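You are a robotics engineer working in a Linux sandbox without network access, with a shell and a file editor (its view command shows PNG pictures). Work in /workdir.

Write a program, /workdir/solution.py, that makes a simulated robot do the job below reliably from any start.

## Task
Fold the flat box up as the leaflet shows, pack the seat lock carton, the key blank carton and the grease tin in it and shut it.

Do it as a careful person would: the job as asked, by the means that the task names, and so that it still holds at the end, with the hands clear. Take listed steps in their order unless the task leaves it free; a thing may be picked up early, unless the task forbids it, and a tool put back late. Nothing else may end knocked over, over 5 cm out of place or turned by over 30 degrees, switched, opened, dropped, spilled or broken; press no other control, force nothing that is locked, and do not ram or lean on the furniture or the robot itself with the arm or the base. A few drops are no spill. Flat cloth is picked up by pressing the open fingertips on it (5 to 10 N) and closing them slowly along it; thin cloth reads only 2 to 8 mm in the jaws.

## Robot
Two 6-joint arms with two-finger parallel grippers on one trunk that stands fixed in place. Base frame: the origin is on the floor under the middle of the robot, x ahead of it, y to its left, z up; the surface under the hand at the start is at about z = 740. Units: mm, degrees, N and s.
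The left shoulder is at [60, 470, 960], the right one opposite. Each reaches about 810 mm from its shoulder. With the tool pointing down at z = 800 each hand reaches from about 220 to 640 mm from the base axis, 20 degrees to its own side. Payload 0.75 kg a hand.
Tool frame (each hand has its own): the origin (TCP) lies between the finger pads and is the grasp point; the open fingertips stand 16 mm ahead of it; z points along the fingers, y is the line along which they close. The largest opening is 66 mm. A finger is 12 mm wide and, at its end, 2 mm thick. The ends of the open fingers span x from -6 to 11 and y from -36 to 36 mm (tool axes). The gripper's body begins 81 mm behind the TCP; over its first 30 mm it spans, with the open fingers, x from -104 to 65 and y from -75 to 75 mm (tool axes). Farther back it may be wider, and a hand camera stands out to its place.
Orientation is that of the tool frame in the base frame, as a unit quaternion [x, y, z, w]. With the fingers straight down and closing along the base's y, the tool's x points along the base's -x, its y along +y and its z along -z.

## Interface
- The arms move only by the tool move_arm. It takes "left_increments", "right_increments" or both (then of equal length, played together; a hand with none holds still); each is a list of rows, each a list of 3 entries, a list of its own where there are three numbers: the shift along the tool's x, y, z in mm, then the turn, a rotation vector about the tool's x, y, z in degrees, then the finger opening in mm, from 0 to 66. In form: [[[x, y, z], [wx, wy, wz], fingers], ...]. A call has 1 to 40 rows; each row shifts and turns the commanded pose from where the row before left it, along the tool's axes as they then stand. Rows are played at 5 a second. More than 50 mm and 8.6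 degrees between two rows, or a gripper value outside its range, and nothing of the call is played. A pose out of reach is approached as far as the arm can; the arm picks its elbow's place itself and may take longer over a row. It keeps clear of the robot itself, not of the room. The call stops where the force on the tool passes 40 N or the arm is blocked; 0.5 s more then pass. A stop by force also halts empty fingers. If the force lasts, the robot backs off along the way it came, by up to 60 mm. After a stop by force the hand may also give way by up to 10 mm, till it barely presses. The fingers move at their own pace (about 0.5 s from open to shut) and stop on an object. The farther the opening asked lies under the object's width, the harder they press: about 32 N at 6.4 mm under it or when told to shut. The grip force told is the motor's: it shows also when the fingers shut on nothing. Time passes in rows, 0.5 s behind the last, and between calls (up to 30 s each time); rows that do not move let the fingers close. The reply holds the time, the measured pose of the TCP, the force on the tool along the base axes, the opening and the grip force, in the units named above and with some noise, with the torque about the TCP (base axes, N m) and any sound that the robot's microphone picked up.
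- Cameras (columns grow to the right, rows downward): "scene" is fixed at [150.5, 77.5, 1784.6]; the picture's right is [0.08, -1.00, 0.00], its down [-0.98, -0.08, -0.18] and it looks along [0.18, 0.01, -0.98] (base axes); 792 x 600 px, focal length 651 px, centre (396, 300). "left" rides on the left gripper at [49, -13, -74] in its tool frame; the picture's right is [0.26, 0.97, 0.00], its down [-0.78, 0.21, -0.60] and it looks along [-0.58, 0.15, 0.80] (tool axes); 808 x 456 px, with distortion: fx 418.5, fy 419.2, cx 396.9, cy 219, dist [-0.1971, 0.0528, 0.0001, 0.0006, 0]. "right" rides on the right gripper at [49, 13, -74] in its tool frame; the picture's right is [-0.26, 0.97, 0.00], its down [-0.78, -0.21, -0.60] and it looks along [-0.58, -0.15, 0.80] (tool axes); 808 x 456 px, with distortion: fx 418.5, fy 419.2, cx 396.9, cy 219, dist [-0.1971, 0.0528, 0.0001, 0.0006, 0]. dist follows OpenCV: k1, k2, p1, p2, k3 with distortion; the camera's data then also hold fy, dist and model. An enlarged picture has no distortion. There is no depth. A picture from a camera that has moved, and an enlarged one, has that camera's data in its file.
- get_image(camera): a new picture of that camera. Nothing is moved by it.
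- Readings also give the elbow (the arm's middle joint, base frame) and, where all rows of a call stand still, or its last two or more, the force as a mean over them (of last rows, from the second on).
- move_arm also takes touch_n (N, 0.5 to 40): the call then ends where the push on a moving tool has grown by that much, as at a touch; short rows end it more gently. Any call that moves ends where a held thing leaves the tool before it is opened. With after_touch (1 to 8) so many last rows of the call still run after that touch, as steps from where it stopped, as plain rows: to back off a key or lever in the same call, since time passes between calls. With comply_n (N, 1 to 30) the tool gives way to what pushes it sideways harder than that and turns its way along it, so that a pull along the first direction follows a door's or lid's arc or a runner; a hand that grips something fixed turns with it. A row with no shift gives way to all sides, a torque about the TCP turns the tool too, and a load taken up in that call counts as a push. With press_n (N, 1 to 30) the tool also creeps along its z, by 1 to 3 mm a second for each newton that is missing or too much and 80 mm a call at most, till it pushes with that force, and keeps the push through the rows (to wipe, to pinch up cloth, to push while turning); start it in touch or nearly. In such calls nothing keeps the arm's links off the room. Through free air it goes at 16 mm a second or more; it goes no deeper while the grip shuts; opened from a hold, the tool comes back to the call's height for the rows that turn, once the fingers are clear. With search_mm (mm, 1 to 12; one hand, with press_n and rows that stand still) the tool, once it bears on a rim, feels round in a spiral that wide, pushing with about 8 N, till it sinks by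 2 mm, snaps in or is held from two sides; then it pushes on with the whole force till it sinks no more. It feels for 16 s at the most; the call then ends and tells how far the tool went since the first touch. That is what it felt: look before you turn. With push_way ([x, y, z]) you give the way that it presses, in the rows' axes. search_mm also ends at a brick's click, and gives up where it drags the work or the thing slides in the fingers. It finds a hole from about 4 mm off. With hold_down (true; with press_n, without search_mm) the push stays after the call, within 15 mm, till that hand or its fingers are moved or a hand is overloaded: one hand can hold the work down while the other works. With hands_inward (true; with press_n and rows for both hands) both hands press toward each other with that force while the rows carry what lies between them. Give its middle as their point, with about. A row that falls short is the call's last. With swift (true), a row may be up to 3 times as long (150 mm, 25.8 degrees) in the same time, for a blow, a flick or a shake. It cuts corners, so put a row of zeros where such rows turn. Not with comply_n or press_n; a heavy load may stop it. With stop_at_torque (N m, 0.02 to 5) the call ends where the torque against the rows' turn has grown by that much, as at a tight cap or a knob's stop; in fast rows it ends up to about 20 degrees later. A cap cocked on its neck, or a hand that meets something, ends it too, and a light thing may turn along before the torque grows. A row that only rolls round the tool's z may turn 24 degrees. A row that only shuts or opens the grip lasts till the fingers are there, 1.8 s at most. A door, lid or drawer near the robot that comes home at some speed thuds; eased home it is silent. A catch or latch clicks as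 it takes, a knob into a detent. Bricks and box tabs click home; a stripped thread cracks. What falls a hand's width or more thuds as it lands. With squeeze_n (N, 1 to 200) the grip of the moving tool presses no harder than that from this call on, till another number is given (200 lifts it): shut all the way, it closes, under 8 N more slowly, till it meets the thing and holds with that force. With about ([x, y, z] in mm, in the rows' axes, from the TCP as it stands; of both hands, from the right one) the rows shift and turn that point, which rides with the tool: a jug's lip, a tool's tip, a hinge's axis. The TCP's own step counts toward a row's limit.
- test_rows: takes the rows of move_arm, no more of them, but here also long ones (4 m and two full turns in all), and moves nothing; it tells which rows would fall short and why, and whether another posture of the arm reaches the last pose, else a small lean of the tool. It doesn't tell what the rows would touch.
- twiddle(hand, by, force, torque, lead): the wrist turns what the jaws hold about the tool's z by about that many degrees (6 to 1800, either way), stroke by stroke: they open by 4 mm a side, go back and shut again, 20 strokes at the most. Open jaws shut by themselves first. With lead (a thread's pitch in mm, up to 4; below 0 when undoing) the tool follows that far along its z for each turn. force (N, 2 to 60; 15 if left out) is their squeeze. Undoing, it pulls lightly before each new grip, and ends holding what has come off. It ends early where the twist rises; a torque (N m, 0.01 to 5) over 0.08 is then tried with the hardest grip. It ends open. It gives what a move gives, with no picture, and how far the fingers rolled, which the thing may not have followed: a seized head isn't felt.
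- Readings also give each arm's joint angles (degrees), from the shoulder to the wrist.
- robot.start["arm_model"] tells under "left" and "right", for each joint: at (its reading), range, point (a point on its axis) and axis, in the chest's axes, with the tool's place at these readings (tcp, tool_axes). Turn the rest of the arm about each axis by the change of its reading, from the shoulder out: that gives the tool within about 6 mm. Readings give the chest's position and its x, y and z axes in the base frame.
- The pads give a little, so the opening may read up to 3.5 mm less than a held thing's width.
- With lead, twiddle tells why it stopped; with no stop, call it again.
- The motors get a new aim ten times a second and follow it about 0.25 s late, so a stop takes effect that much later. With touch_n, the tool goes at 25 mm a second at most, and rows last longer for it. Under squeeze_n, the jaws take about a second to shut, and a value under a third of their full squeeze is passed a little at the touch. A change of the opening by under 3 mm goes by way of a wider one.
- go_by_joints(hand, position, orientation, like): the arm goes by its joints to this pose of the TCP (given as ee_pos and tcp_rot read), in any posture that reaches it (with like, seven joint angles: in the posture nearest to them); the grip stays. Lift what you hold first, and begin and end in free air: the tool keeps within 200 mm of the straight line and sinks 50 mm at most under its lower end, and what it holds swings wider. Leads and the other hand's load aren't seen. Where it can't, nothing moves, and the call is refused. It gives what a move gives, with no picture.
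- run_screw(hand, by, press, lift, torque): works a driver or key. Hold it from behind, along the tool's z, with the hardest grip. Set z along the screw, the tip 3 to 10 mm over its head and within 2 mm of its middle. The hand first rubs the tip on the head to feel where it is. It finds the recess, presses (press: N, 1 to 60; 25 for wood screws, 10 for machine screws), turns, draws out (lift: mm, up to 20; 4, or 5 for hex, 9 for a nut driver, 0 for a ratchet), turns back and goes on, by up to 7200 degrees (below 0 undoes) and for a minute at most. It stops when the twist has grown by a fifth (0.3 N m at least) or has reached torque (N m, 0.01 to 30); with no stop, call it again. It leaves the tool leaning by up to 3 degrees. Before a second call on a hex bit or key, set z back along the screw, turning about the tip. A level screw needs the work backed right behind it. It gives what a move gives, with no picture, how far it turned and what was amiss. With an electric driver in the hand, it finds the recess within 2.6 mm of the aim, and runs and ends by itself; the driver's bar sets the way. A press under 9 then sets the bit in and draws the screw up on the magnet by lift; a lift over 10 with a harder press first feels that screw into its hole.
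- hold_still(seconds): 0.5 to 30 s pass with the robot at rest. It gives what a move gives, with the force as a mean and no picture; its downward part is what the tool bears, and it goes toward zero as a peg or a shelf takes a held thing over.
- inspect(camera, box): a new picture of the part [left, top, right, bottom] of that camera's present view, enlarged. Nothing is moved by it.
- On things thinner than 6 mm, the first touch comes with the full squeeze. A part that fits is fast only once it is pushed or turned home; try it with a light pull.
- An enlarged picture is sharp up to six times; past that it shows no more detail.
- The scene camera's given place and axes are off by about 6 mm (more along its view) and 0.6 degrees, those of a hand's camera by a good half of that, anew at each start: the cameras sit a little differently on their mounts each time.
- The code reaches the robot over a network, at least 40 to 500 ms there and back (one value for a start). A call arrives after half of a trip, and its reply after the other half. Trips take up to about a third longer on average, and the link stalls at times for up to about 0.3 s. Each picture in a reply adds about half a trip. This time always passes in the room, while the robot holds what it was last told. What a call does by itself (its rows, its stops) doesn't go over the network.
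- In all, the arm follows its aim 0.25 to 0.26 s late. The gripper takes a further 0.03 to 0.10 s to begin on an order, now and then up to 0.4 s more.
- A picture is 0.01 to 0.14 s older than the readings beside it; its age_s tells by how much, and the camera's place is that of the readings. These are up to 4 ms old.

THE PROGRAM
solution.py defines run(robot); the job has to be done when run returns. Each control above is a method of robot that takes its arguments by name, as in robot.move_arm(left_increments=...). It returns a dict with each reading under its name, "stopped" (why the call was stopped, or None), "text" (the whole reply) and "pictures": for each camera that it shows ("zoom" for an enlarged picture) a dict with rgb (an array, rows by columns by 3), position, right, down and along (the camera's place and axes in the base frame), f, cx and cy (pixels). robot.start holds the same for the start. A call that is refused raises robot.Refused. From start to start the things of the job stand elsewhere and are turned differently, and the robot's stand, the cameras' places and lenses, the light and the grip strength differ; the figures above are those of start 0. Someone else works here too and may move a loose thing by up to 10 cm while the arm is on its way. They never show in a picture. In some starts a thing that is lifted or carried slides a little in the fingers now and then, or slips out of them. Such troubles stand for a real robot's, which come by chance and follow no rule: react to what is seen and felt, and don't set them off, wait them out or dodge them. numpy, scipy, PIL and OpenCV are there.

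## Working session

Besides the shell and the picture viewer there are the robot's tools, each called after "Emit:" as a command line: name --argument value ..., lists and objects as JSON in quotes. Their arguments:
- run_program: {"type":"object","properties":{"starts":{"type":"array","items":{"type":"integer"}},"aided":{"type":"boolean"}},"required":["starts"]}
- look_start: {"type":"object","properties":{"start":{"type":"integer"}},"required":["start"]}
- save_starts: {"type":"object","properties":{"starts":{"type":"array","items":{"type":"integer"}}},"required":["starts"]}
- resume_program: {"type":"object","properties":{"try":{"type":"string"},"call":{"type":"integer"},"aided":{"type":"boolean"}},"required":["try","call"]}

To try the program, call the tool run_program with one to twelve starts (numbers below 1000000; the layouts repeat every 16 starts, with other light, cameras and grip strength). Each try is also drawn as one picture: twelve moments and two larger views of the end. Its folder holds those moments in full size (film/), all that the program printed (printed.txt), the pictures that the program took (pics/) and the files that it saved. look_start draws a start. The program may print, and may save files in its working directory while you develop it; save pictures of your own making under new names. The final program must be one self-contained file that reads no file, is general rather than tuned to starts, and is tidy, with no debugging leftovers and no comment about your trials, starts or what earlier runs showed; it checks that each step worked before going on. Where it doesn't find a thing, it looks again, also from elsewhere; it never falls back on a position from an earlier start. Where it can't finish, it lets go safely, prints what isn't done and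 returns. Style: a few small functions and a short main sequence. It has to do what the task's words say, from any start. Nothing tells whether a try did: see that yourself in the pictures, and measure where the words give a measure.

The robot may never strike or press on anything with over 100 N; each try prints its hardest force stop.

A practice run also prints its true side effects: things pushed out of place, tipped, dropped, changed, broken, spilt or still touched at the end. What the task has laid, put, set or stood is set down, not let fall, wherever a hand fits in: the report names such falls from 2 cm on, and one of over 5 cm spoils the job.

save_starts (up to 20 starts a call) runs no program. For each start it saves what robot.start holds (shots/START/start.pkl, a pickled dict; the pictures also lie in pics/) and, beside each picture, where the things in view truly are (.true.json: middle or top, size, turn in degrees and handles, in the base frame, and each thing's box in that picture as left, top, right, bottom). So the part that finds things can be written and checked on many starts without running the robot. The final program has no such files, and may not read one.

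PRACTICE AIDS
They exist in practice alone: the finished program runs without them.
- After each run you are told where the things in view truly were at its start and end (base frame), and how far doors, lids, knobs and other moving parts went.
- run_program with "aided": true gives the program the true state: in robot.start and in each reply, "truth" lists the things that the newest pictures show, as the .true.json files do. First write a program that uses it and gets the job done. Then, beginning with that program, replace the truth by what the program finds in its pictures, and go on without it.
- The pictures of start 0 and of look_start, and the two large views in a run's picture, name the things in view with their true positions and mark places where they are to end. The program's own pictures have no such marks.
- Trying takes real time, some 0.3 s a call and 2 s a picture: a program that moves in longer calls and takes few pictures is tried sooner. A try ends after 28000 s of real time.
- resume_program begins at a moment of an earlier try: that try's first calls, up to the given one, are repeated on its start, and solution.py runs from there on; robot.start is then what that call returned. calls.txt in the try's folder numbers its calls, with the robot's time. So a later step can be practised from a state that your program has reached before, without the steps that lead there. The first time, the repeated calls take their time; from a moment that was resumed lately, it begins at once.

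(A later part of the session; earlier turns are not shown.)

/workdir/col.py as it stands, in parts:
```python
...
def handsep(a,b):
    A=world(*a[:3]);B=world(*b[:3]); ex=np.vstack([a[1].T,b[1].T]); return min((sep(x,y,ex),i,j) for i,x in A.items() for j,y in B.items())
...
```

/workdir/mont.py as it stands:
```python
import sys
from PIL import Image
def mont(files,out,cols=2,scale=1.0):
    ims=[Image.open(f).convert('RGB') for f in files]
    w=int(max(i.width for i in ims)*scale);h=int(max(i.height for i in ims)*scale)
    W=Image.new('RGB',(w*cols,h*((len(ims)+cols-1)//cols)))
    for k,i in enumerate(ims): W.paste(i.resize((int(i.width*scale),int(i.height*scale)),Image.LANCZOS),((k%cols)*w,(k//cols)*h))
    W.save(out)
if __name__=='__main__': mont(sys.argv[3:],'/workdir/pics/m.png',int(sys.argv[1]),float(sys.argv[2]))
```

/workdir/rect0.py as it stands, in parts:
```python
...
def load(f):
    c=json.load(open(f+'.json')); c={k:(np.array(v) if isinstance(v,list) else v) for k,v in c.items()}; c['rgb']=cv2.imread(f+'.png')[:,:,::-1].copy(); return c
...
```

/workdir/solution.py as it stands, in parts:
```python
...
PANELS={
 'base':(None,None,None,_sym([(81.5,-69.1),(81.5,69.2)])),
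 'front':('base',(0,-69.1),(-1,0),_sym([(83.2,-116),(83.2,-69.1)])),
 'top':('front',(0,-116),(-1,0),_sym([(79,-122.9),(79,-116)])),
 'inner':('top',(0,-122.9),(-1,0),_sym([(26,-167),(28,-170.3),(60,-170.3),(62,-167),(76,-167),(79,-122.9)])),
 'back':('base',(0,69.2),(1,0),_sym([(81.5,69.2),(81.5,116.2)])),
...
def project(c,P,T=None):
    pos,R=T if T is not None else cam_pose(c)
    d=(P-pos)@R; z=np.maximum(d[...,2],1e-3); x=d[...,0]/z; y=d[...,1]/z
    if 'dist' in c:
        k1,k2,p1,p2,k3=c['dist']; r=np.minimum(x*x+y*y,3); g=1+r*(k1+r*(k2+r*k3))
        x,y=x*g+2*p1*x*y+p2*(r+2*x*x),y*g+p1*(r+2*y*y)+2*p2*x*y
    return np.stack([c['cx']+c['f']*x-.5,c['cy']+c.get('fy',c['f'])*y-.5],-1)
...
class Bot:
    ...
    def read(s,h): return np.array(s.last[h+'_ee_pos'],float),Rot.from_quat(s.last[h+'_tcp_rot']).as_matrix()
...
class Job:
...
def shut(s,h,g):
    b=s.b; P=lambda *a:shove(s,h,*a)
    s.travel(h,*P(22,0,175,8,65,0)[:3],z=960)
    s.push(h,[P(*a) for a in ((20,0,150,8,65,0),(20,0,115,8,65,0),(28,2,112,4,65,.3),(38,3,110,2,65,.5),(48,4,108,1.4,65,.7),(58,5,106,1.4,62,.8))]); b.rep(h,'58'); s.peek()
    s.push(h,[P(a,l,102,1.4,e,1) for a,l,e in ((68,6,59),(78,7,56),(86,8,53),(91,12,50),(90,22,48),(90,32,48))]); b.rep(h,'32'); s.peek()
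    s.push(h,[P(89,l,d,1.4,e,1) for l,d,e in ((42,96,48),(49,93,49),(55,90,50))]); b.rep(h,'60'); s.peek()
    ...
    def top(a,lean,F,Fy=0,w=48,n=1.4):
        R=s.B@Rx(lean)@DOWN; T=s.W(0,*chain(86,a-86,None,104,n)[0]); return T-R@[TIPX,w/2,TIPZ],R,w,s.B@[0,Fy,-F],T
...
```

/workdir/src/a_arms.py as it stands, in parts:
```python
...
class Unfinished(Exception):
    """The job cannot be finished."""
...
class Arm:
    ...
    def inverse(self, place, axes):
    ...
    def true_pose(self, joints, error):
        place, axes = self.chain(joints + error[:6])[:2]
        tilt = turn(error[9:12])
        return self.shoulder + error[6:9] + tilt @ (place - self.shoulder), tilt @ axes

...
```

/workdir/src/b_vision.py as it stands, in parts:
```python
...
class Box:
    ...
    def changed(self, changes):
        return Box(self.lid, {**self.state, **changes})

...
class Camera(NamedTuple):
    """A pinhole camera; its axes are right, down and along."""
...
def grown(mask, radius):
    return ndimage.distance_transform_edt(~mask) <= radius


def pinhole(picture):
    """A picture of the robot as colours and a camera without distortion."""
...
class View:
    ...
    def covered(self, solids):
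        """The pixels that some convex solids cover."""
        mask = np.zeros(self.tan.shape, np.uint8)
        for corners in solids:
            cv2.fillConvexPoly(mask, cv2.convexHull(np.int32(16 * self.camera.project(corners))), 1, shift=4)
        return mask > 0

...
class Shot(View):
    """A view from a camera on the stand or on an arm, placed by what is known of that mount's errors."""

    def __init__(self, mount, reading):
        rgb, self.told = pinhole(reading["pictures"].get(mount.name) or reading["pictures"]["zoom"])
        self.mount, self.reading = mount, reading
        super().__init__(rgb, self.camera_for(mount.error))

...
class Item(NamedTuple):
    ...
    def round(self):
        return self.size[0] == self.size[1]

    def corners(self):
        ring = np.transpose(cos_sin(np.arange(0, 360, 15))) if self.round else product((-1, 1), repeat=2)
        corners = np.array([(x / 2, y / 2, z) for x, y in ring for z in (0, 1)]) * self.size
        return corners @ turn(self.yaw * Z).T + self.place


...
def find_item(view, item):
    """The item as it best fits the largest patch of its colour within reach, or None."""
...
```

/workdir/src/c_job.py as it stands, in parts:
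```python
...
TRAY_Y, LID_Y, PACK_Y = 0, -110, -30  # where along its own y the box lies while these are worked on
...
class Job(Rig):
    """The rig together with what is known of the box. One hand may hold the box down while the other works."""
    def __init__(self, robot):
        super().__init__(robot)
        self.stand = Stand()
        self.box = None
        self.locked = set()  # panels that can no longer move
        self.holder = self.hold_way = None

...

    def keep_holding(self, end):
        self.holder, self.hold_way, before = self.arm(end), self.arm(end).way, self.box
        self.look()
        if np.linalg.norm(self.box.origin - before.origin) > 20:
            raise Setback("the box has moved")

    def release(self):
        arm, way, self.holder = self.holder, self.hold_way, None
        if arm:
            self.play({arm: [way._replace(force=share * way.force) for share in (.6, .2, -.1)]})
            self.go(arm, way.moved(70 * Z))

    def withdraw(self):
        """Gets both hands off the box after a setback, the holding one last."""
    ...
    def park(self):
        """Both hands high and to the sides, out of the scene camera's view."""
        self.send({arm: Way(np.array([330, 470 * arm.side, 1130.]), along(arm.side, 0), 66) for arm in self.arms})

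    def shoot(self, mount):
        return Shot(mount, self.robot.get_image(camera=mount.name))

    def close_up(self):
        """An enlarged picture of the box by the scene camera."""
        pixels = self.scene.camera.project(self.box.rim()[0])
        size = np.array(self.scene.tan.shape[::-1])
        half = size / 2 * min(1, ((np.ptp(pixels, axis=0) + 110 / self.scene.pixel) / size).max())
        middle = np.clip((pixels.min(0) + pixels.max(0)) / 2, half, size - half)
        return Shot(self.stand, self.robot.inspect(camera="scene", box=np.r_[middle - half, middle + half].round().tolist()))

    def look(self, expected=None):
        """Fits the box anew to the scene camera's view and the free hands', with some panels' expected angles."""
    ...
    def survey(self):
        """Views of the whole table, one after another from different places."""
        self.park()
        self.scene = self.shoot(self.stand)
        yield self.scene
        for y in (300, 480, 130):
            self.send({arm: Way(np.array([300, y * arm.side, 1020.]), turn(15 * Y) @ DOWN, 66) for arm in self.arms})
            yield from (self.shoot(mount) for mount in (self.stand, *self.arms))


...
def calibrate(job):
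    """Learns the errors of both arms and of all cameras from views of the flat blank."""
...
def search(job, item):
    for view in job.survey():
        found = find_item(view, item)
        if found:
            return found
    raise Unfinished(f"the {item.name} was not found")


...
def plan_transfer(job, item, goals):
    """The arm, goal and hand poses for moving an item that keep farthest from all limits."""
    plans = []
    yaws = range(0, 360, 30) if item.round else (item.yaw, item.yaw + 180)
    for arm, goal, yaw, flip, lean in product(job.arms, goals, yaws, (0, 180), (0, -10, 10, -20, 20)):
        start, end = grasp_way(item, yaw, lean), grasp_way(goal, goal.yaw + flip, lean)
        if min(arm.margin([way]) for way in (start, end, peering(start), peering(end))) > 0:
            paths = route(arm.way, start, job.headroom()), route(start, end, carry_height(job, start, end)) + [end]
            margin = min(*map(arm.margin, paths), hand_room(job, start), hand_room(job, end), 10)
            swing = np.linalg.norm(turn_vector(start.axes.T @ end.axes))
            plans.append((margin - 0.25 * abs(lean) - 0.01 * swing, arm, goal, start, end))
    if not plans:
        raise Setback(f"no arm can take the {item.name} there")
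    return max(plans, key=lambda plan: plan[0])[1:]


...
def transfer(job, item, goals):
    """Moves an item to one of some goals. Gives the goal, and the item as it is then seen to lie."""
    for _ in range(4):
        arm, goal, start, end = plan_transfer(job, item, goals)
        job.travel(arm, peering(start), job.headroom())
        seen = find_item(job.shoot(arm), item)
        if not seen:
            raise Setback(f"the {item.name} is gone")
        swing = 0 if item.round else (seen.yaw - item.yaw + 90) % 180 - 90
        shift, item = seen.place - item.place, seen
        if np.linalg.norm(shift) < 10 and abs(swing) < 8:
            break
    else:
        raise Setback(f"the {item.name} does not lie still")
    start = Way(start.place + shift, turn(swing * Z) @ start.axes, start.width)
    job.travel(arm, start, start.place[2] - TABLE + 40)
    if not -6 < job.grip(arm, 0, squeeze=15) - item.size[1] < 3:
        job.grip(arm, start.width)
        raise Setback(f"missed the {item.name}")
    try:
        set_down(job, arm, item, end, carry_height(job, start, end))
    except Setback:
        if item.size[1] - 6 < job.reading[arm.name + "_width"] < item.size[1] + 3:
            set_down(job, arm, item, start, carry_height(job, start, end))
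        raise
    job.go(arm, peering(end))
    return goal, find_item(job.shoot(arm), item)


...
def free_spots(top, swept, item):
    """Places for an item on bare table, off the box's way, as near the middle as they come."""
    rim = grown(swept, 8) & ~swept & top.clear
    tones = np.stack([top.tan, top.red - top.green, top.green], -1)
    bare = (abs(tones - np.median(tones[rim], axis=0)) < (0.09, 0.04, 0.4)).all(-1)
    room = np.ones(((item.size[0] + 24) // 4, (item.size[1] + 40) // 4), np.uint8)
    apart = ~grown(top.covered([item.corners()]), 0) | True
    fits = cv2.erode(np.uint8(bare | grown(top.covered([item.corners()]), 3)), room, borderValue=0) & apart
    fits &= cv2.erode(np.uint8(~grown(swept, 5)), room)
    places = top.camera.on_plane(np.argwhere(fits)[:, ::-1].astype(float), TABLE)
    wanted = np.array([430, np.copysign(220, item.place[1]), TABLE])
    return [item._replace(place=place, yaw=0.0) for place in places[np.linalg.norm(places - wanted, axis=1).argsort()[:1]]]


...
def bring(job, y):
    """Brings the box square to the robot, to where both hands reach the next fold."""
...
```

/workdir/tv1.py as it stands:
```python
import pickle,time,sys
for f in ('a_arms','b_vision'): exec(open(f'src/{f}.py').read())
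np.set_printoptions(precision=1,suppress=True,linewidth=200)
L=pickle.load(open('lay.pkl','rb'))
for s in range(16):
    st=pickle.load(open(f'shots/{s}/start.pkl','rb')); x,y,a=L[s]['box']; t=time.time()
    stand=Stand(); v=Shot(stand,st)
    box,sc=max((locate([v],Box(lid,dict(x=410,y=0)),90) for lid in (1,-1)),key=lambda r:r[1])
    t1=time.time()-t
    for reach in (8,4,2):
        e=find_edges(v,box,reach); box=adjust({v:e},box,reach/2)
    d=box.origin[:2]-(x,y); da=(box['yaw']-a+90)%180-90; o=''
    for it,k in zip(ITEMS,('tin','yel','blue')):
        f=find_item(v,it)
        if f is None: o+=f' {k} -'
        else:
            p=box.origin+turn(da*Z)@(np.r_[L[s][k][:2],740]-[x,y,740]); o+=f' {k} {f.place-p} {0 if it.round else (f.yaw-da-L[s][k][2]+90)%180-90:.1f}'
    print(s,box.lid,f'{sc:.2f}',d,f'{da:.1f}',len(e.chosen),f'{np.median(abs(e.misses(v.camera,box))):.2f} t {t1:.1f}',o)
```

```bash
cd /workdir; cat > src/e_main.py <<'EOF'


# ------------------------------------------------------------------------------------------------ the job

class Fold(NamedTuple):
    """An action, where the box lies for it, the angle that a panel must keep after it, and the angles expected."""
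    action: object
    y: float
    panel: str
    least: float
    expected: dict


def each_side(action, y, part, least, expected):
    return [Fold(action, y, f"{side} {part}", least, {f"{side} {part}": expected}) for side in SIDES]


TRAY_FOLDS = [*each_side(raise_side, TRAY_Y, "side", 55, 70),
              *each_side(turn_ear, TRAY_Y, "back ear", 55, 70),
              *each_side(turn_ear, TRAY_Y, "front ear", 55, 70),
              Fold(curl_front, TRAY_Y, "top", 38, {"top": 54, "inner": 12}),
              Fold(raise_front, TRAY_Y, "front", 38, {"front": 47}),
              Fold(lock_front, TRAY_Y, "front", 83, {"front": 90, "top": 88, "inner": 92})]
LID_FOLDS = [*each_side(turn_ear, TRAY_Y, "back ear", 80, 90),
             *each_side(crease_wing, LID_Y, "wing", 80, 92),
             Fold(crease_flap, LID_Y, "flap", 30, {"flap": 44}),
             Fold(raise_back, LID_Y, "back", 15, {"back": 24})]
SHUTTING = Fold(shut_lid, LID_Y, "lid", 80, {"back": 88, "lid": 90, "flap": 88})
PLACES = {"grease tin": ((36, -15), (-36, -15)), "key blank carton": ((36, -15), (-36, -15)),
          "seat lock carton": ((0, 37),)}


def fold(job, step):
    """Repeats an action, with the box in its place, till the pictures show its panel folded far enough."""
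    for _ in range(4):
        if job.box[step.panel] >= step.least:
            return
        try:
            bring(job, step.y)
            step.action(job, step.panel)
            job.release()
        except Setback as setback:
            print(f"Folding the {step.panel}: {setback}")
            job.withdraw()
        job.look(step.expected)
    if job.box[step.panel] < step.least:
        raise Unfinished(f"the {step.panel} does not stay folded")


def lock(job):
    """Notes that the tabs now hold the front and side walls square."""
    job.locked = {"front", "top", "inner", *(f"{side} {part}" for side in SIDES for part in ("side", "front ear"))}
    job.box = job.box.changed(dict.fromkeys(job.locked, 90.0))


def pack(job, item):
    """Sets an item on a free place in the box, till it is seen to lie there."""
    places = [place for place in PLACES[item.name] if place not in job.packed.values()]
    for _ in range(5):
        try:
            bring(job, PACK_Y)
            found = search(job, item)
            job.look()
            goals = {place: item._replace(place=job.box.origin + job.box.axes @ (*place, CARD), yaw=job.box["yaw"])
                     for place in places}
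            seen = transfer(job, found, goals.values())
            for place, goal in goals.items():
                if seen and np.linalg.norm(seen.place - goal.place) < 12:
                    job.packed[item.name] = place
                    return
        except Setback as setback:
            print(f"Packing the {item.name}: {setback}")
            job.withdraw()
    raise Unfinished(f"the {item.name} is not in the box")


def run(robot):
    job = Job(robot)
    try:
        calibrate(job)
        for step in TRAY_FOLDS:
            fold(job, step)
        lock(job)
        for step in LID_FOLDS:
            fold(job, step)
        for item in ITEMS:
            pack(job, item)
        fold(job, SHUTTING)
        job.park()
        print("The box is folded, packed and shut.")
    except (Unfinished, Setback, robot.Refused) as reason:
        job.withdraw()
        missing = [f"the {item.name} is not packed" for item in ITEMS if item.name not in job.packed]
        print(f"Not done ({reason}):", ", ".join(["the box is not folded"] * (not job.locked) + missing
                                                 + ["the lid is not shut"]))
EOF
python3 - <<'EOF'
import re
p='src/c_job.py'; s=open(p).read()
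s=s.replace("""        self.box = None
        self.locked = set()  # panels that can no longer move
""","""        self.scene = pinhole(robot.start["pictures"]["scene"])
        self.box = None
        self.locked = set()  # panels that can no longer move
        self.packed = {}  # the place in the box of each item that is in it
""")
s=s.replace("""    def keep_holding(self, end):
        self.holder, self.hold_way, before = self.arm(end), self.arm(end).way, self.box
        self.look()""","""    def keep_holding(self, end, expected=None):
        self.holder, self.hold_way, before = self.arm(end), self.arm(end).way, self.box
        self.look(expected)""")
s=s.replace("""        pixels = self.scene.camera.project(self.box.rim()[0])
        size = np.array(self.scene.tan.shape[::-1])
        half = size / 2 * min(1, ((np.ptp(pixels, axis=0) + 110 / self.scene.pixel) / size).max())
        middle = np.clip((pixels.min(0) + pixels.max(0)) / 2, half, size - half)
        return Shot(self.stand, self.robot.inspect(camera="scene", box=np.r_[middle - half, middle + half].round().tolist()))
""","""        rgb, camera = self.scene
        pixels, size = camera.project(self.box.rim()[0]), np.array(rgb.shape[1::-1])
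        half = size / 2 * min(1, ((np.ptp(pixels, axis=0) + 70) / size).max())
        middle = np.clip((pixels.min(0) + pixels.max(0)) / 2, half, size - half)
        part = np.r_[middle - half, middle + half].round().tolist()
        return Shot(self.stand, self.robot.inspect(camera="scene", box=part))
""")
s=s.replace("""        self.scene = self.shoot(self.stand)
        yield self.scene
""","""        yield self.shoot(self.stand)
""")
s=s.replace("""    apart = ~grown(top.covered([item.corners()]), 0) | True
""","")
s=s.replace(", room, borderValue=0) & apart",", room, borderValue=0)")
s=s.replace('''    """Moves an item to one of some goals. Gives the goal, and the item as it is then seen to lie."""''','''    """Moves an item to one of some goals, and gives it as it is then seen to lie."""''')
s=s.replace("        arm, goal, start, end = plan_transfer(job, item, goals)","        arm, start, end = plan_transfer(job, item, goals)")
s=s.replace("    return goal, find_item(job.shoot(arm), item)","    return find_item(job.shoot(arm), item)")
s=s.replace("0.01 * swing, arm, goal, start, end))","0.01 * swing, arm, start, end))")
s=s.replace('"""The arm, goal and hand poses for','"""The arm and hand poses for')
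open(p,'w').write(s)
EOF
cat > src/z_dev.py <<'EOF'


# ================================================================ development wrapper
import pickle, base64, time, traceback
np.set_printoptions(precision=1, suppress=True, linewidth=220)
SHORT={'flat box':'box','flat box inner wall':'inner','flat box wall top':'top','flat box front wall':'front','flat box back wall':'back','flat box lid':'lid','flat box lid flap':'flap'}
DEV=dict(calls=0,log={},snaps={},job=None,T=None,brief=[],peek=False,stop=None)
def say(*a): print(*a)
def brief(s): DEV['brief'].append(s); print('>>',s)
def true_box(truth,lid):
    T={t['name']:t for t in truth}
    if 'flat box' not in T: return None
    flip=abs((T['flat box']['yaw']+180)%360-180)>90
    names=dict(SHORT)
    for a,n in (('left','far' if flip else 'near'),('right','near' if flip else 'far')):
        for k,v in (('side','side'),('front ear','front ear'),('back ear','back ear'),('lid wing','wing')): names[f'flat box {a} {k}']=n+' '+v
    T={names.get(k,k):t for k,t in T.items()}; l=-1 if flip else 1
    P={'front':(0,-69.1),'back':(0,69.2),'far side':(81.5,0),'near side':(-81.5,0)}
    if abs(T.get('back',{}).get('now',9))<3: P['lid']=(0,116.2)
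    if abs(T.get('front',{}).get('now',9))<3: P['top']=(0,-116); P['inner']=(0,-122.9)
    A=[(0,0)];Q=[T['box']['centre'][:2]]
    for k,v in P.items():
        if k in T: A.append((v[0],v[1]*l)); Q.append(T[k]['pivot'][:2])
    A=np.array(A,float)@[1,1j]; Q=np.array(Q,float)@[1,1j]
    z=((Q-Q.mean())*np.conj(A-A.mean())).sum()+3000*np.exp(1j*np.radians(T['box']['yaw']+180*flip)); z/=abs(z); c=Q.mean()-z*A.mean()
    return dict(x=c.real,y=c.imag,yaw=np.degrees(np.angle(z)),tilt=T['box'].get('tilt',0),**{k:t['now'] for k,t in T.items() if 'now' in t and k in PANELS})
def abbr(k): return ''.join(w[0] for w in k.split()).upper() if ' ' in k else k
def show(t,box=None):
    if not t: return 'no truth'
    s=f"({t['x']:.0f},{t['y']:.0f},{t['yaw']:.1f})"+(f" tilt{t['tilt']:.0f}" if t['tilt']>1 else '')
    if box: s+=f" err({box['x']-t['x']:.1f},{box['y']-t['y']:.1f},{box['yaw']-t['yaw']:.1f})"
    return s+' '+' '.join(f"{abbr(k)}{t[k]:.0f}"+(f"/{box[k]:.0f}" if box and abs(box[k]-t[k])>2.5 else '') for k in PANELS if k in t and (abs(t[k])>1.5 or (box and box[k]>2)))
class Proxy:
    def __init__(s,robot): s.r=robot; s.start=robot.start; s.Refused=robot.Refused
    def __getattr__(s,name):
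        def call(**kw):
            r=getattr(s.r,name)(**kw); DEV['calls']+=1; DEV['clock']=r.get('clock')
            if r.get('pictures'):
                DEV['log'][DEV['calls']]={k:({c:{a:b for a,b in p.items() if a!='rgb'} for c,p in v.items()} if k=='pictures' else v) for k,v in r.items()}
                if 'truth' in r and ('zoom' in r['pictures'] or 'scene' in r['pictures']): DEV['T']=true_box(r['truth'],1) or DEV['T']
            if name=='move_arm':
                for l in r['text'].split('\n'):
                    if not l.startswith(('left_','right_','clock','chest','left joints','right joints','stops so far')) and l.strip(): say('  NOTE',DEV['calls'],l[:200])
            return r
        return call
def wrap(owner,name,before=None,after=None):
    f=getattr(owner,name) if owner else globals()[name]
    def g(*a,**k):
        if before: before(*a,**k)
        r=f(*a,**k)
        if after: after(r,*a,**k)
        return r
    g.__name__=name
    setattr(owner,name,g) if owner else globals().__setitem__(name,g)
def state(job):
    return dict(arms=[{k:(tuple(v) if k=='way' else v) for k,v in a.__dict__.items()} for a in job.arms],stand=job.stand.error,scene=(job.scene[0].shape,tuple(job.scene[1])),
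                box=job.box and (job.box.lid,job.box.state),locked=job.locked,packed=dict(job.packed),holder=job.holder and job.holder.name,hold_way=job.hold_way and tuple(job.hold_way),calls=DEV['calls'],
                extra={k:v for k,v in job.__dict__.items() if k not in ('arms','stand','scene','box','locked','packed','holder','hold_way','robot','reading')})
def snap(job,tag):
    DEV['snaps'][DEV['calls'],tag]=pickle.dumps(state(job))
def restore(job,s):
    for a,d in zip(job.arms,s['arms']): a.__dict__.update(d); a.way=Way(*d['way'])
    job.stand.error=s['stand']; job.scene=(np.zeros(s['scene'][0],np.uint8),Camera(*s['scene'][1])); job.box=s['box'] and Box(*s['box']); job.locked=s['locked']; job.packed=s['packed']
    job.holder=next((a for a in job.arms if a.name==s['holder']),None); job.hold_way=s['hold_way'] and Way(*s['hold_way']); DEV['calls']=s['calls']; job.__dict__.update(s['extra'])
_init=Job.__init__
def init(job,robot):
    if RESUME: robot.start=dict(robot.start,pictures={'scene':dict(rgb=None,f=1,cx=0,cy=0,position=[0,0,0],right=X,down=Y,along=Z)})
    _init(job,robot); DEV['job']=job
    if RESUME: restore(job,pickle.loads(base64.b64decode(RESUME)))
Job.__init__=init
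if RESUME and pickle.loads(base64.b64decode(RESUME))['box']: calibrate=lambda job:None
def looked(r,job,*a,**k):
    DEV['last']=show(DEV['T'],job.box) if DEV['T'] else show(dict(job.box.state,tilt=0)); say('  look',DEV['calls'],'hold' if job.holder else '',DEV['last'])
wrap(Job,'look',lambda job,expected=None,**k:DEV['log'].__setitem__(('look',DEV['calls']),(state(job),expected)),looked)
def begin(job,step):
    name=step.panel if isinstance(step,Fold) else step.name; DEV['t0']=DEV['calls']; DEV['tries']=0
    if DEV['stop'] and DEV['stop']==(getattr(step,'action',pack).__name__,name)[:len(DEV['stop'])]: raise Unfinished('dev stop')
    say('==',DEV['calls'],getattr(step,'action',pack).__name__,name)
def done(r,job,step):
    if DEV['calls']>DEV['t0']:
        k=step.panel if isinstance(step,Fold) else None; T=DEV['T'] or {}
        DEV['brief'].append((f"{abbr(k)}={T.get(k,-1):.0f}/{job.box[k]:.0f}" if k else step.name[:4])+(f"x{DEV['tries']}" if DEV['tries']>1 else ''))
wrap(None,'fold',begin,done); wrap(None,'pack',begin,done)
def brought(job,y): snap(job,'bring'); DEV['tries']+=1; say('  bring',DEV['calls'])
wrap(None,'bring',brought)
def calibrated(r,job):
    say('cal',DEV['calls'],show(DEV['T'],job.box))
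    for m in (job.stand,*job.arms): say(m.name,m.error)
wrap(None,'calibrate',None,calibrated)
for _n in ('slide','drag'): wrap(None,_n,lambda job,goal,_n=_n:(say('  '+_n,DEV['calls'],job.box.origin[:2],round(job.box['yaw']),'->',goal.origin[:2],round(goal['yaw'])),DEV['brief'].append(_n)))
wrap(None,'transfer',lambda job,item,goals:say('  transfer',DEV['calls'],item.name,item.place,round(item.yaw),'->',[g.place for g in goals]),lambda r,*a:say('   seen',r and (r.place,round(r.yaw))))
wrap(None,'bite',None,lambda r,job,leaf,*a,**k:say('  bite',DEV['calls'],r) or (r or DEV['brief'].append('slip')))
wrap(Job,'withdraw',lambda job:DEV['brief'].append('SETBACK@%d'%DEV['calls']))
def worked(r,job,paths,carrying=False):
    if any(np.any(w.force) for ways in paths.values() for w in ways) and DEV['peek']:
        rd=job.reading; o=''
        for arm in paths:
            p=arm.true_pose(arm.inverse(*arm.read(rd)),arm.error)[0]; o+=f" {arm.name[0]} e{p-arm.way.place} F{np.round(rd[arm.name+'_wrist_force'])} w{rd[arm.name+'_width']:.0f}/{rd[arm.name+'_grip_force']:.0f}"
        job.close_up(); say('     ',DEV['calls'],o,'|',show(DEV['T']))
def hands(job,paths,carrying=False):
    n=max(len(v) for v in paths.values())
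    for i in range(n):
        w=[paths[a][min(i,len(paths[a])-1)] if a in paths else a.way for a in job.arms]
        if np.linalg.norm(w[0].place-w[1].place)<260:
            g=handsep(w[0][:3],w[1][:3])
            if g[0]<4: say('  NEAR',DEV['calls'],g); DEV['brief'].append(f'NEAR{g[0]:.0f}'); break
wrap(Rig,'play',hands if CHECK else None,worked)
_run=run
def run(robot):
    DEV.update(OPTIONS)
    try: globals().get('experiment',_run)(Proxy(robot))
    except Exception: traceback.print_exc(file=__import__('sys').stdout)
    finally:
        if not OFFLINE: pickle.dump(dict(log=DEV['log'],snaps=DEV['snaps']),open('dev.pkl','wb'))
        print('BRIEF',DEV['calls'],DEV.get('clock'),' '.join(DEV['brief']),'|',DEV.get('last'))
EOF
cat > build <<'EOF'
#!/usr/bin/env python3
"""./build final | ./build dev [peek] [stop=action[,panel]] [resume=RUN:CALL] [exp=file] [check]"""
import sys,glob,pickle,base64,os
os.chdir('/workdir'); a=dict((x.split('=',1)+[True])[:2] for x in sys.argv[1:])
s=''.join(open(f).read() for f in sorted(glob.glob('src/[a-y]_*.py')))
if 'final' not in a:
    res=None
    if 'resume' in a:
        run,call=a['resume'].split(':'); d=glob.glob(f'runs/{run}*')[0]; snaps=pickle.load(open(d+'/dev.pkl','rb'))['snaps']
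        key=max(k for k in snaps if k[0]<=int(call)); res=base64.b64encode(snaps[key]).decode(); print('resume',os.path.basename(d),key)
    opt=dict(peek='peek' in a,stop=tuple(a['stop'].split(',')) if 'stop' in a else None)
    s+=f"\nRESUME={res!r}\nOPTIONS={opt!r}\nCHECK={'check' in a}\nOFFLINE=False\n"+open('col.py').read().split('def panel_frames')[0]+open('src/z_dev.py').read()
    if 'exp' in a: s+=open(a['exp']).read()
open(a.get('out','solution.py'),'w').write(s)
EOF
chmod +x build; ./build dev stop=raise_side; python3 -c "import solution"
```

```text
(no output)
```

Emit:
run_program --starts '[0]' --aided true

```text
start 0: the program ran to its end; ended at 10 s after 5 calls; force stops 0; side effects: none; picture: runs/055_start0/film.png
truly, at the start (base frame, mm): flat box middle [374.0, 86.0, 741.0], turned 9.0 degrees; seat lock carton middle [328.0, -274.0, 751.0], turned -96.0 degrees; flat box inside top [374.0, 88.0, 743.0], turned 9.0 degrees; key blank carton middle [487.0, -122.0, 749.0], turned 166.0 degrees; grease tin middle [358.0, 450.0, 750.0], turned -23.0 degrees; flat box inner wall middle [397.0, -58.0, 741.0], turned to 0.0 degrees (shut 90.0, open 0.0); flat box wall top middle [393.0, -32.0, 741.0], turned to -0.0 degrees (shut 90.0, open 0.0); flat box left front ear middle [285.0, -24.0, 741.0], turned to -0.0 degrees (shut 90.0, open 0.0); flat box front wall middle [389.0, -5.0, 741.0], turned to -0.0 degrees (shut 90.0, open 0.0); flat box lid middle [345.0, 264.0, 741.0], turned to 0.0 degrees (shut 90.0, open 0.0); flat box back wall middle [359.0, 178.0, 741.0], turned to -0.0 degrees (shut 90.0, open 0.0); flat box left side middle [270.0, 70.0, 741.0], turned to -0.0 degrees (shut 90.0, open 0.0); flat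 box right front ear middle [493.0, 9.0, 741.0], turned to -0.0 degrees (shut 90.0, open 0.0); flat box right lid wing middle [438.0, 282.0, 741.0], turned to 0.0 degrees (shut 90.0, open 0.0); flat box left lid wing middle [251.0, 252.0, 741.0], turned to 0.0 degrees (shut 90.0, open 0.0); flat box right back ear middle [463.0, 194.0, 741.0], turned to 0.0 degrees (shut 90.0, open 0.0)
truly, at the end (base frame, mm): flat box middle [374.0, 86.0, 741.0], turned 9.0 degrees; seat lock carton middle [328.0, -274.0, 751.0], turned -96.0 degrees; flat box inside top [374.0, 88.0, 743.0], turned 9.0 degrees; key blank carton middle [487.0, -122.0, 749.0], turned 166.0 degrees; grease tin middle [358.0, 450.0, 750.0], turned -23.0 degrees; flat box back wall middle [359.0, 178.0, 741.0], turned to -0.0 degrees (shut 90.0, open 0.0); flat box right back ear middle [463.0, 194.0, 741.0], turned to 0.0 degrees (shut 90.0, open 0.0); flat box lid middle [345.0, 264.0, 741.0], turned to 0.0 degrees (shut 90.0, open 0.0); flat box left back ear middle [256.0, 161.0, 741.0], turned to 0.0 degrees (shut 90.0, open 0.0); flat box right side middle [478.0, 103.0, 741.0], turned to -0.0 degrees (shut 90.0, open 0.0); flat box right lid wing middle [438.0, 282.0, 741.0], turned to 0.0 degrees (shut 90.0, open 0.0); flat box left side middle [270.0, 70.0, 741.0], turned to -0.0 degrees (shut 90.0, open 0.0); flat box left lid wing middle [251.0, 252.0, 741.0], turned to 0.0 degrees (shut 90.0, open 0.0); flat box front wall middle [389.0, -5.0, 741.0], turned to -0.0 degrees (shut 90.0, open 0.0); flat box lid flap middle [332.0, 346.0, 741.0], turned to 0.0 degrees (shut 90.0, open 0.0); flat box right front ear middle [493.0, 9.0, 741.0], turned to -0.0 degrees (shut 90.0, open 0.0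)
truly, parts that move: flat box inner wall turns from 90 (shut) to 0 (open) degrees: 0 at the start, 0 to 0 on the way, 0 at the end; flat box wall top turns from 90 (shut) to 0 (open) degrees: -0 at the start, -0 to -0 on the way, -0 at the end; flat box left front ear turns from 90 (shut) to 0 (open) degrees: -0 at the start, -0 to -0 on the way, -0 at the end; flat box front wall turns from 90 (shut) to 0 (open) degrees: -0 at the start, -0 to -0 on the way, -0 at the end; flat box lid turns from 90 (shut) to 0 (open) degrees: 0 at the start, 0 to 0 on the way, 0 at the end; flat box back wall turns from 90 (shut) to 0 (open) degrees: -0 at the start, -0 to -0 on the way, -0 at the end; flat box left side turns from 90 (shut) to 0 (open) degrees: -0 at the start, -0 to -0 on the way, -0 at the end; flat box right front ear turns from 90 (shut) to 0 (open) degrees: -0 at the start, -0 to -0 on the way, -0 at the end
Traceback (most recent call last):
  File "solution.py", line 1532, in run
    try: globals().get('experiment',_run)(Proxy(robot))
         ~~~~~~~~~~~~~~~~~~~~~~~~~~~~~~~~^^^^^^^^^^^^^^
  File "solution.py", line 1384, in run
    calibrate(job)
    ~~~~~~~~~^^^^^
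  File "solution.py", line 1471, in g
    r=f(*a,**k)
  File "solution.py", line 820, in calibrate
    sight(job, job.shoot(arm), sightings, (16, 8, 4))
               ~~~~~~~~~^^^^^
  File "solution.py", line 734, in shoot
    return Shot(mount, self.robot.get_image(camera=mount.name))
  File "solution.py", line 554, in __init__
    super().__init__(rgb, self.camera_for(mount.error))
                          ~~~~~~~~~~~~~~~^^^^^^^^^^^^^
  File "solution.py", line 557, in camera_for
    return self.mount.true_camera(self.told, self.reading, error)
           ~~~~~~~~~~~~~~~~~~~~~~^^^^^^^^^^^^^^^^^^^^^^^^^^^^^^^^
  File "solution.py", line 139, in true_camera
    place, axes = self.read(reading)
                  ~~~~~~~~~^^^^^^^^^
  File "solution.py", line 130, in read
    return (np.array(reading[self.name + "_ee_pos"], float),
                     ~~~~~~~^^^^^^^^^^^^^^^^^^^^^^^
KeyError: 'left_ee_pos'
BRIEF 5 None  | None
```

```bash
cd /workdir; python3 - <<'EOF'
p='src/b_vision.py'; s=open(p).read()
s=s.replace("""    def __init__(self, mount, reading):
        rgb, self.told = pinhole(reading["pictures"].get(mount.name) or reading["pictures"]["zoom"])
""","""    def __init__(self, mount, picture, reading):
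        rgb, self.told = pinhole(picture)
""")
open(p,'w').write(s)
p='src/c_job.py'; s=open(p).read()
s=s.replace("""Shot(mount, self.robot.get_image(camera=mount.name))""","""Shot(mount, self.robot.get_image(camera=mount.name)["pictures"][mount.name], self.reading)""")
s=s.replace("""Shot(self.stand, self.robot.inspect(camera="scene", box=part))""","""Shot(self.stand, self.robot.inspect(camera="scene", box=part)["pictures"]["zoom"], self.reading)""")
open(p,'w').write(s)
p='src/z_dev.py'; s=open(p).read()
s=s.replace("DEV['clock']=r.get('clock')","DEV['clock']=r.get('clock') or DEV.get('clock')")
s=s.replace("for k,v in r.items()}\n","for k,v in r.items()}; DEV['log'][DEV['calls']]['reading']={k:v for k,v in DEV['job'].reading.items() if k not in ('pictures','truth','text')}\n")
open(p,'w').write(s)
EOF
sed -i 's/v=Shot(stand,st)/v=Shot(stand,st["pictures"]["scene"],st)/' tv1.py; ./build dev stop=raise_side
```

```text
(no output)
```

Emit:
run_program --starts '[0]' --aided true

```text
start 0: the program ran to its end; ended at 98 s after 50 calls; force stops 0; side effects: none; picture: runs/056_start0/film.png
truly, at the start (base frame, mm): flat box middle [374.0, 86.0, 741.0], turned 9.0 degrees; seat lock carton middle [328.0, -274.0, 751.0], turned -96.0 degrees; flat box inside top [374.0, 88.0, 743.0], turned 9.0 degrees; key blank carton middle [487.0, -122.0, 749.0], turned 166.0 degrees; grease tin middle [358.0, 450.0, 750.0], turned -23.0 degrees; flat box inner wall middle [397.0, -58.0, 741.0], turned to 0.0 degrees (shut 90.0, open 0.0); flat box wall top middle [393.0, -32.0, 741.0], turned to -0.0 degrees (shut 90.0, open 0.0); flat box left front ear middle [285.0, -24.0, 741.0], turned to -0.0 degrees (shut 90.0, open 0.0); flat box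 front wall middle [389.0, -5.0, 741.0], turned to -0.0 degrees (shut 90.0, open 0.0); flat box lid middle [345.0, 264.0, 741.0], turned to 0.0 degrees (shut 90.0, open 0.0); flat box back wall middle [359.0, 178.0, 741.0], turned to -0.0 degrees (shut 90.0, open 0.0); flat box left side middle [270.0, 70.0, 741.0], turned to -0.0 degrees (shut 90.0, open 0.0); flat box right front ear middle [493.0, 9.0, 741.0], turned to -0.0 degrees (shut 90.0, open 0.0); flat box right lid wing middle [438.0, 282.0, 741.0], turned to 0.0 degrees (shut 90.0, open 0.0); flat box left lid wing middle [251.0, 252.0, 741.0], turned to 0.0 degrees (shut 90.0, open 0.0); flat box right back ear middle [463.0, 194.0, 741.0], turned to 0.0 degrees (shut 90.0, open 0.0)
truly, at the end (base frame, mm): flat box middle [374.0, 86.0, 741.0], turned 9.0 degrees; seat lock carton middle [328.0, -274.0, 751.0], turned -96.0 degrees; flat box inside top [374.0, 88.0, 743.0], turned 9.0 degrees; key blank carton middle [487.0, -122.0, 749.0], turned 166.0 degrees; grease tin middle [358.0, 450.0, 750.0], turned -23.0 degrees; flat box lid flap middle [332.0, 346.0, 741.0], turned to 0.0 degrees (shut 90.0, open 0.0); flat box lid middle [345.0, 264.0, 741.0], turned to 0.0 degrees (shut 90.0, open 0.0); flat box right lid wing middle [438.0, 282.0, 741.0], turned to 0.0 degrees (shut 90.0, open 0.0)
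truly, parts that move: flat box inner wall turns from 90 (shut) to 0 (open) degrees: 0 at the start, 0 to 0 on the way, 0 at the end; flat box wall top turns from 90 (shut) to 0 (open) degrees: -0 at the start, -0 to -0 on the way, -0 at the end; flat box left front ear turns from 90 (shut) to 0 (open) degrees: -0 at the start, -0 to -0 on the way, -0 at the end; flat box front wall turns from 90 (shut) to 0 (open) degrees: -0 at the start, -0 to -0 on the way, -0 at the end; flat box lid turns from 90 (shut) to 0 (open) degrees: 0 at the start, 0 to 0 on the way, 0 at the end; flat box back wall turns from 90 (shut) to 0 (open) degrees: -0 at the start, -0 to -0 on the way, -0 at the end; flat box left side turns from 90 (shut) to 0 (open) degrees: -0 at the start, -0 to -0 on the way, -0 at the end; flat box right front ear turns from 90 (shut) to 0 (open) degrees: -0 at the start, -0 to -0 on the way, -0 at the end
cal 50 (374,86,9.0) err(4.3,0.2,0.5) 
scene [-1.4  0.  -7.3 -0.   0.   0.1]
left [ 0.9  0.1 -0.2 -2.   0.4  3.6  2.4 -0.3  0.2  0.1 -0.1  0.1 -4.8  1.1  0.6  0.1 -0.3  0.1]
right [ 0.5  0.4 -0.2 -0.9 -1.4 -1.4 -0.3  0.3 -1.3  0.1 -0.4  0.  -3.3  0.5 -0.7 -0.2  0.  -0.1]
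Not done (dev stop): the box is not folded, the grease tin is not packed, the key blank carton is not packed, the seat lock carton is not packed, the lid is not shut
BRIEF 50 94.8 SETBACK@50 | None
```

```bash
cd /workdir; cat cal0.py; cat cal.py | head -40; ls runs/056_start0 runs/056_start0/pics | head -70 | tr '\n' ' '; python3 mont.py 5 0.4 $(ls runs/056_start0/pics/*.png | sort -V)
```

```text
CAL={h:np.array(v) for h,v in {'right': [0.167, 0.039, -0.091, -0.914, -1.443, -1.463, -6.911, 1.645, -1.591, -0.029, -0.206, 0.01, -3.728, 0.27, -0.301, -0.246, 0.047, -0.042], 'left': [-0.513, 0.233, -0.083, 2.033, 0.313, -3.727, 1.219, 2.069, -0.03, -0.149, -0.29, 0.03, -5.538, 1.669, 0.742, 0.131, -0.157, 0.033]}.items()}
def true_fk(h,q,x):
    p,R=fk(h,np.asarray(q)+x[:6]); B=rot(x[9:12]); S=np.array([60,-470*SIGN[h],830.])
    return S+B@(p-S)+x[6:9],B@R
def to_true(h,p,R,x):
    return true_fk(h,ik(h,p,R),x)
def to_read(h,p,R,x):
    B=rot(x[9:12]); S=np.array([60,-470*SIGN[h],830.])
    q=ik(h,S+B.T@(np.asarray(p)-S-x[6:9]),B.T@R)
    if q is None: raise ValueError(f'out of reach {h} {p}')
    return fk(h,q-x[:6])
def jac(h,q):
    p,R,O,A=fk(h,q,True); return np.array([np.r_[np.cross(a,p-o)/1000,a] for o,a in zip(O,A)]).T
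KQ=np.radians([80,250,200,50,100,12.])
def loaded(h,p,R,F,at):
    """command that makes the arm at (p,R) exert force F at world offset `at` from the TCP"""
    q=ik(h,p,R); return fk(h,q+jac(h,q).T@np.r_[F,np.cross(at,F)/1000]/KQ)
runs/056_start0: calls.txt dev.pkl film film.png pics printed.txt solution.py  runs/056_start0/pics: 000_left.json 000_left.png 000_right.json 000_right.png 000_scene.json 000_scene.png 002_scene.json 002_scene.png 003_zoom.json 003_zoom.png 006_left.json 006_left.png 008_left.json 008_left.png 011_left.json 011_left.png 013_left.json 013_left.png 016_left.json 016_left.png 018_left.json 018_left.png 021_left.json 021_left.png 023_left.json 023_left.png 026_left.json 026_left.png 028_left.json 028_left.png 031_left.json 031_left.png 035_right.json 035_right.png 038_right.json 038_right.png 040_right.json 040_right.png 043_right.json 043_right.png 045_right.json 045_right.png 048_right.json 048_right.png 050_right.json 050_right.png 053_right.json 053_right.png 055_right.json 055_right.png 058_right.json 058_right.png 060_right.json 060_right.png 063_zoom.json 063_zoom.png 
```

View /workdir/pics/m.png

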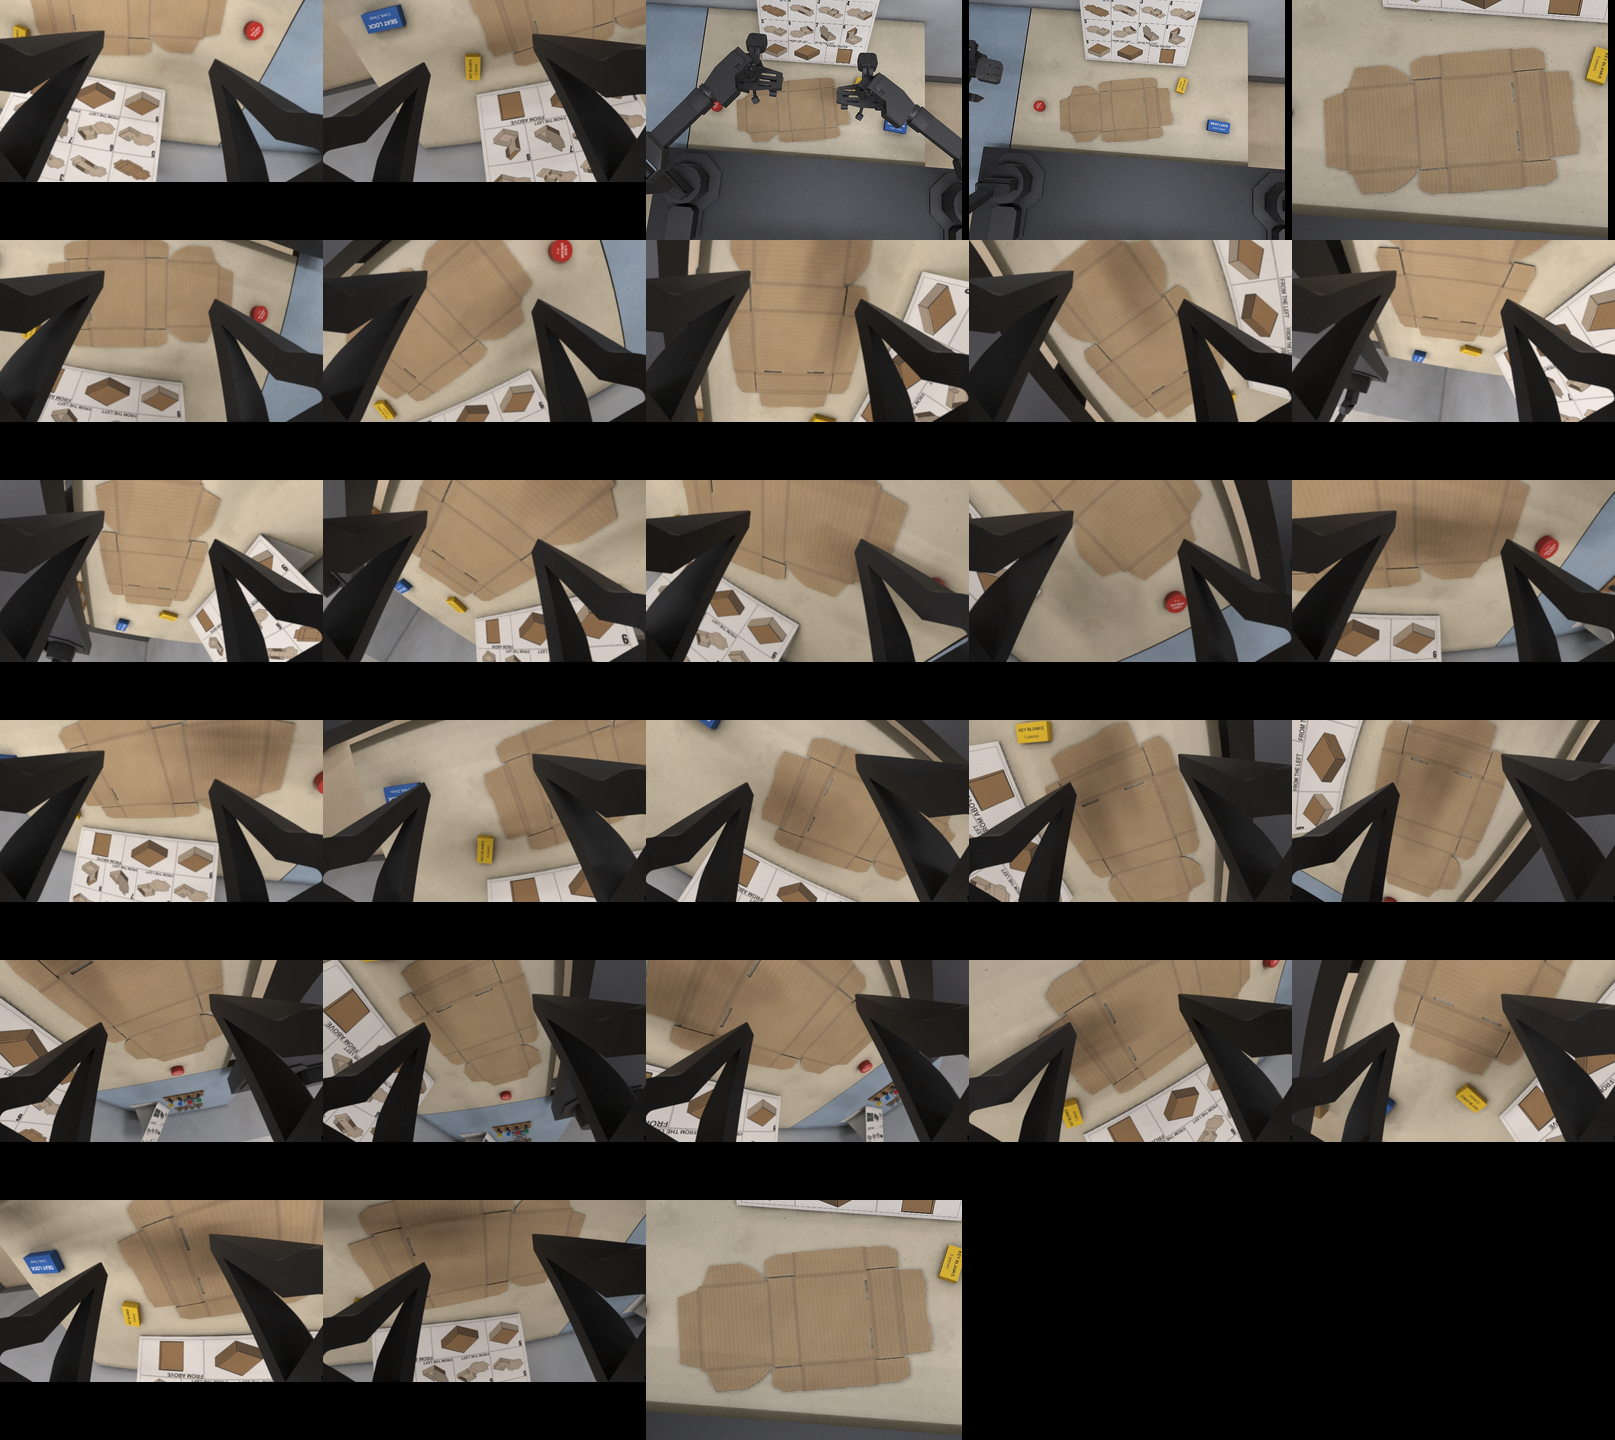

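```bash
cd /workdir; ./build dev peek check
```

```text
(no output)
```

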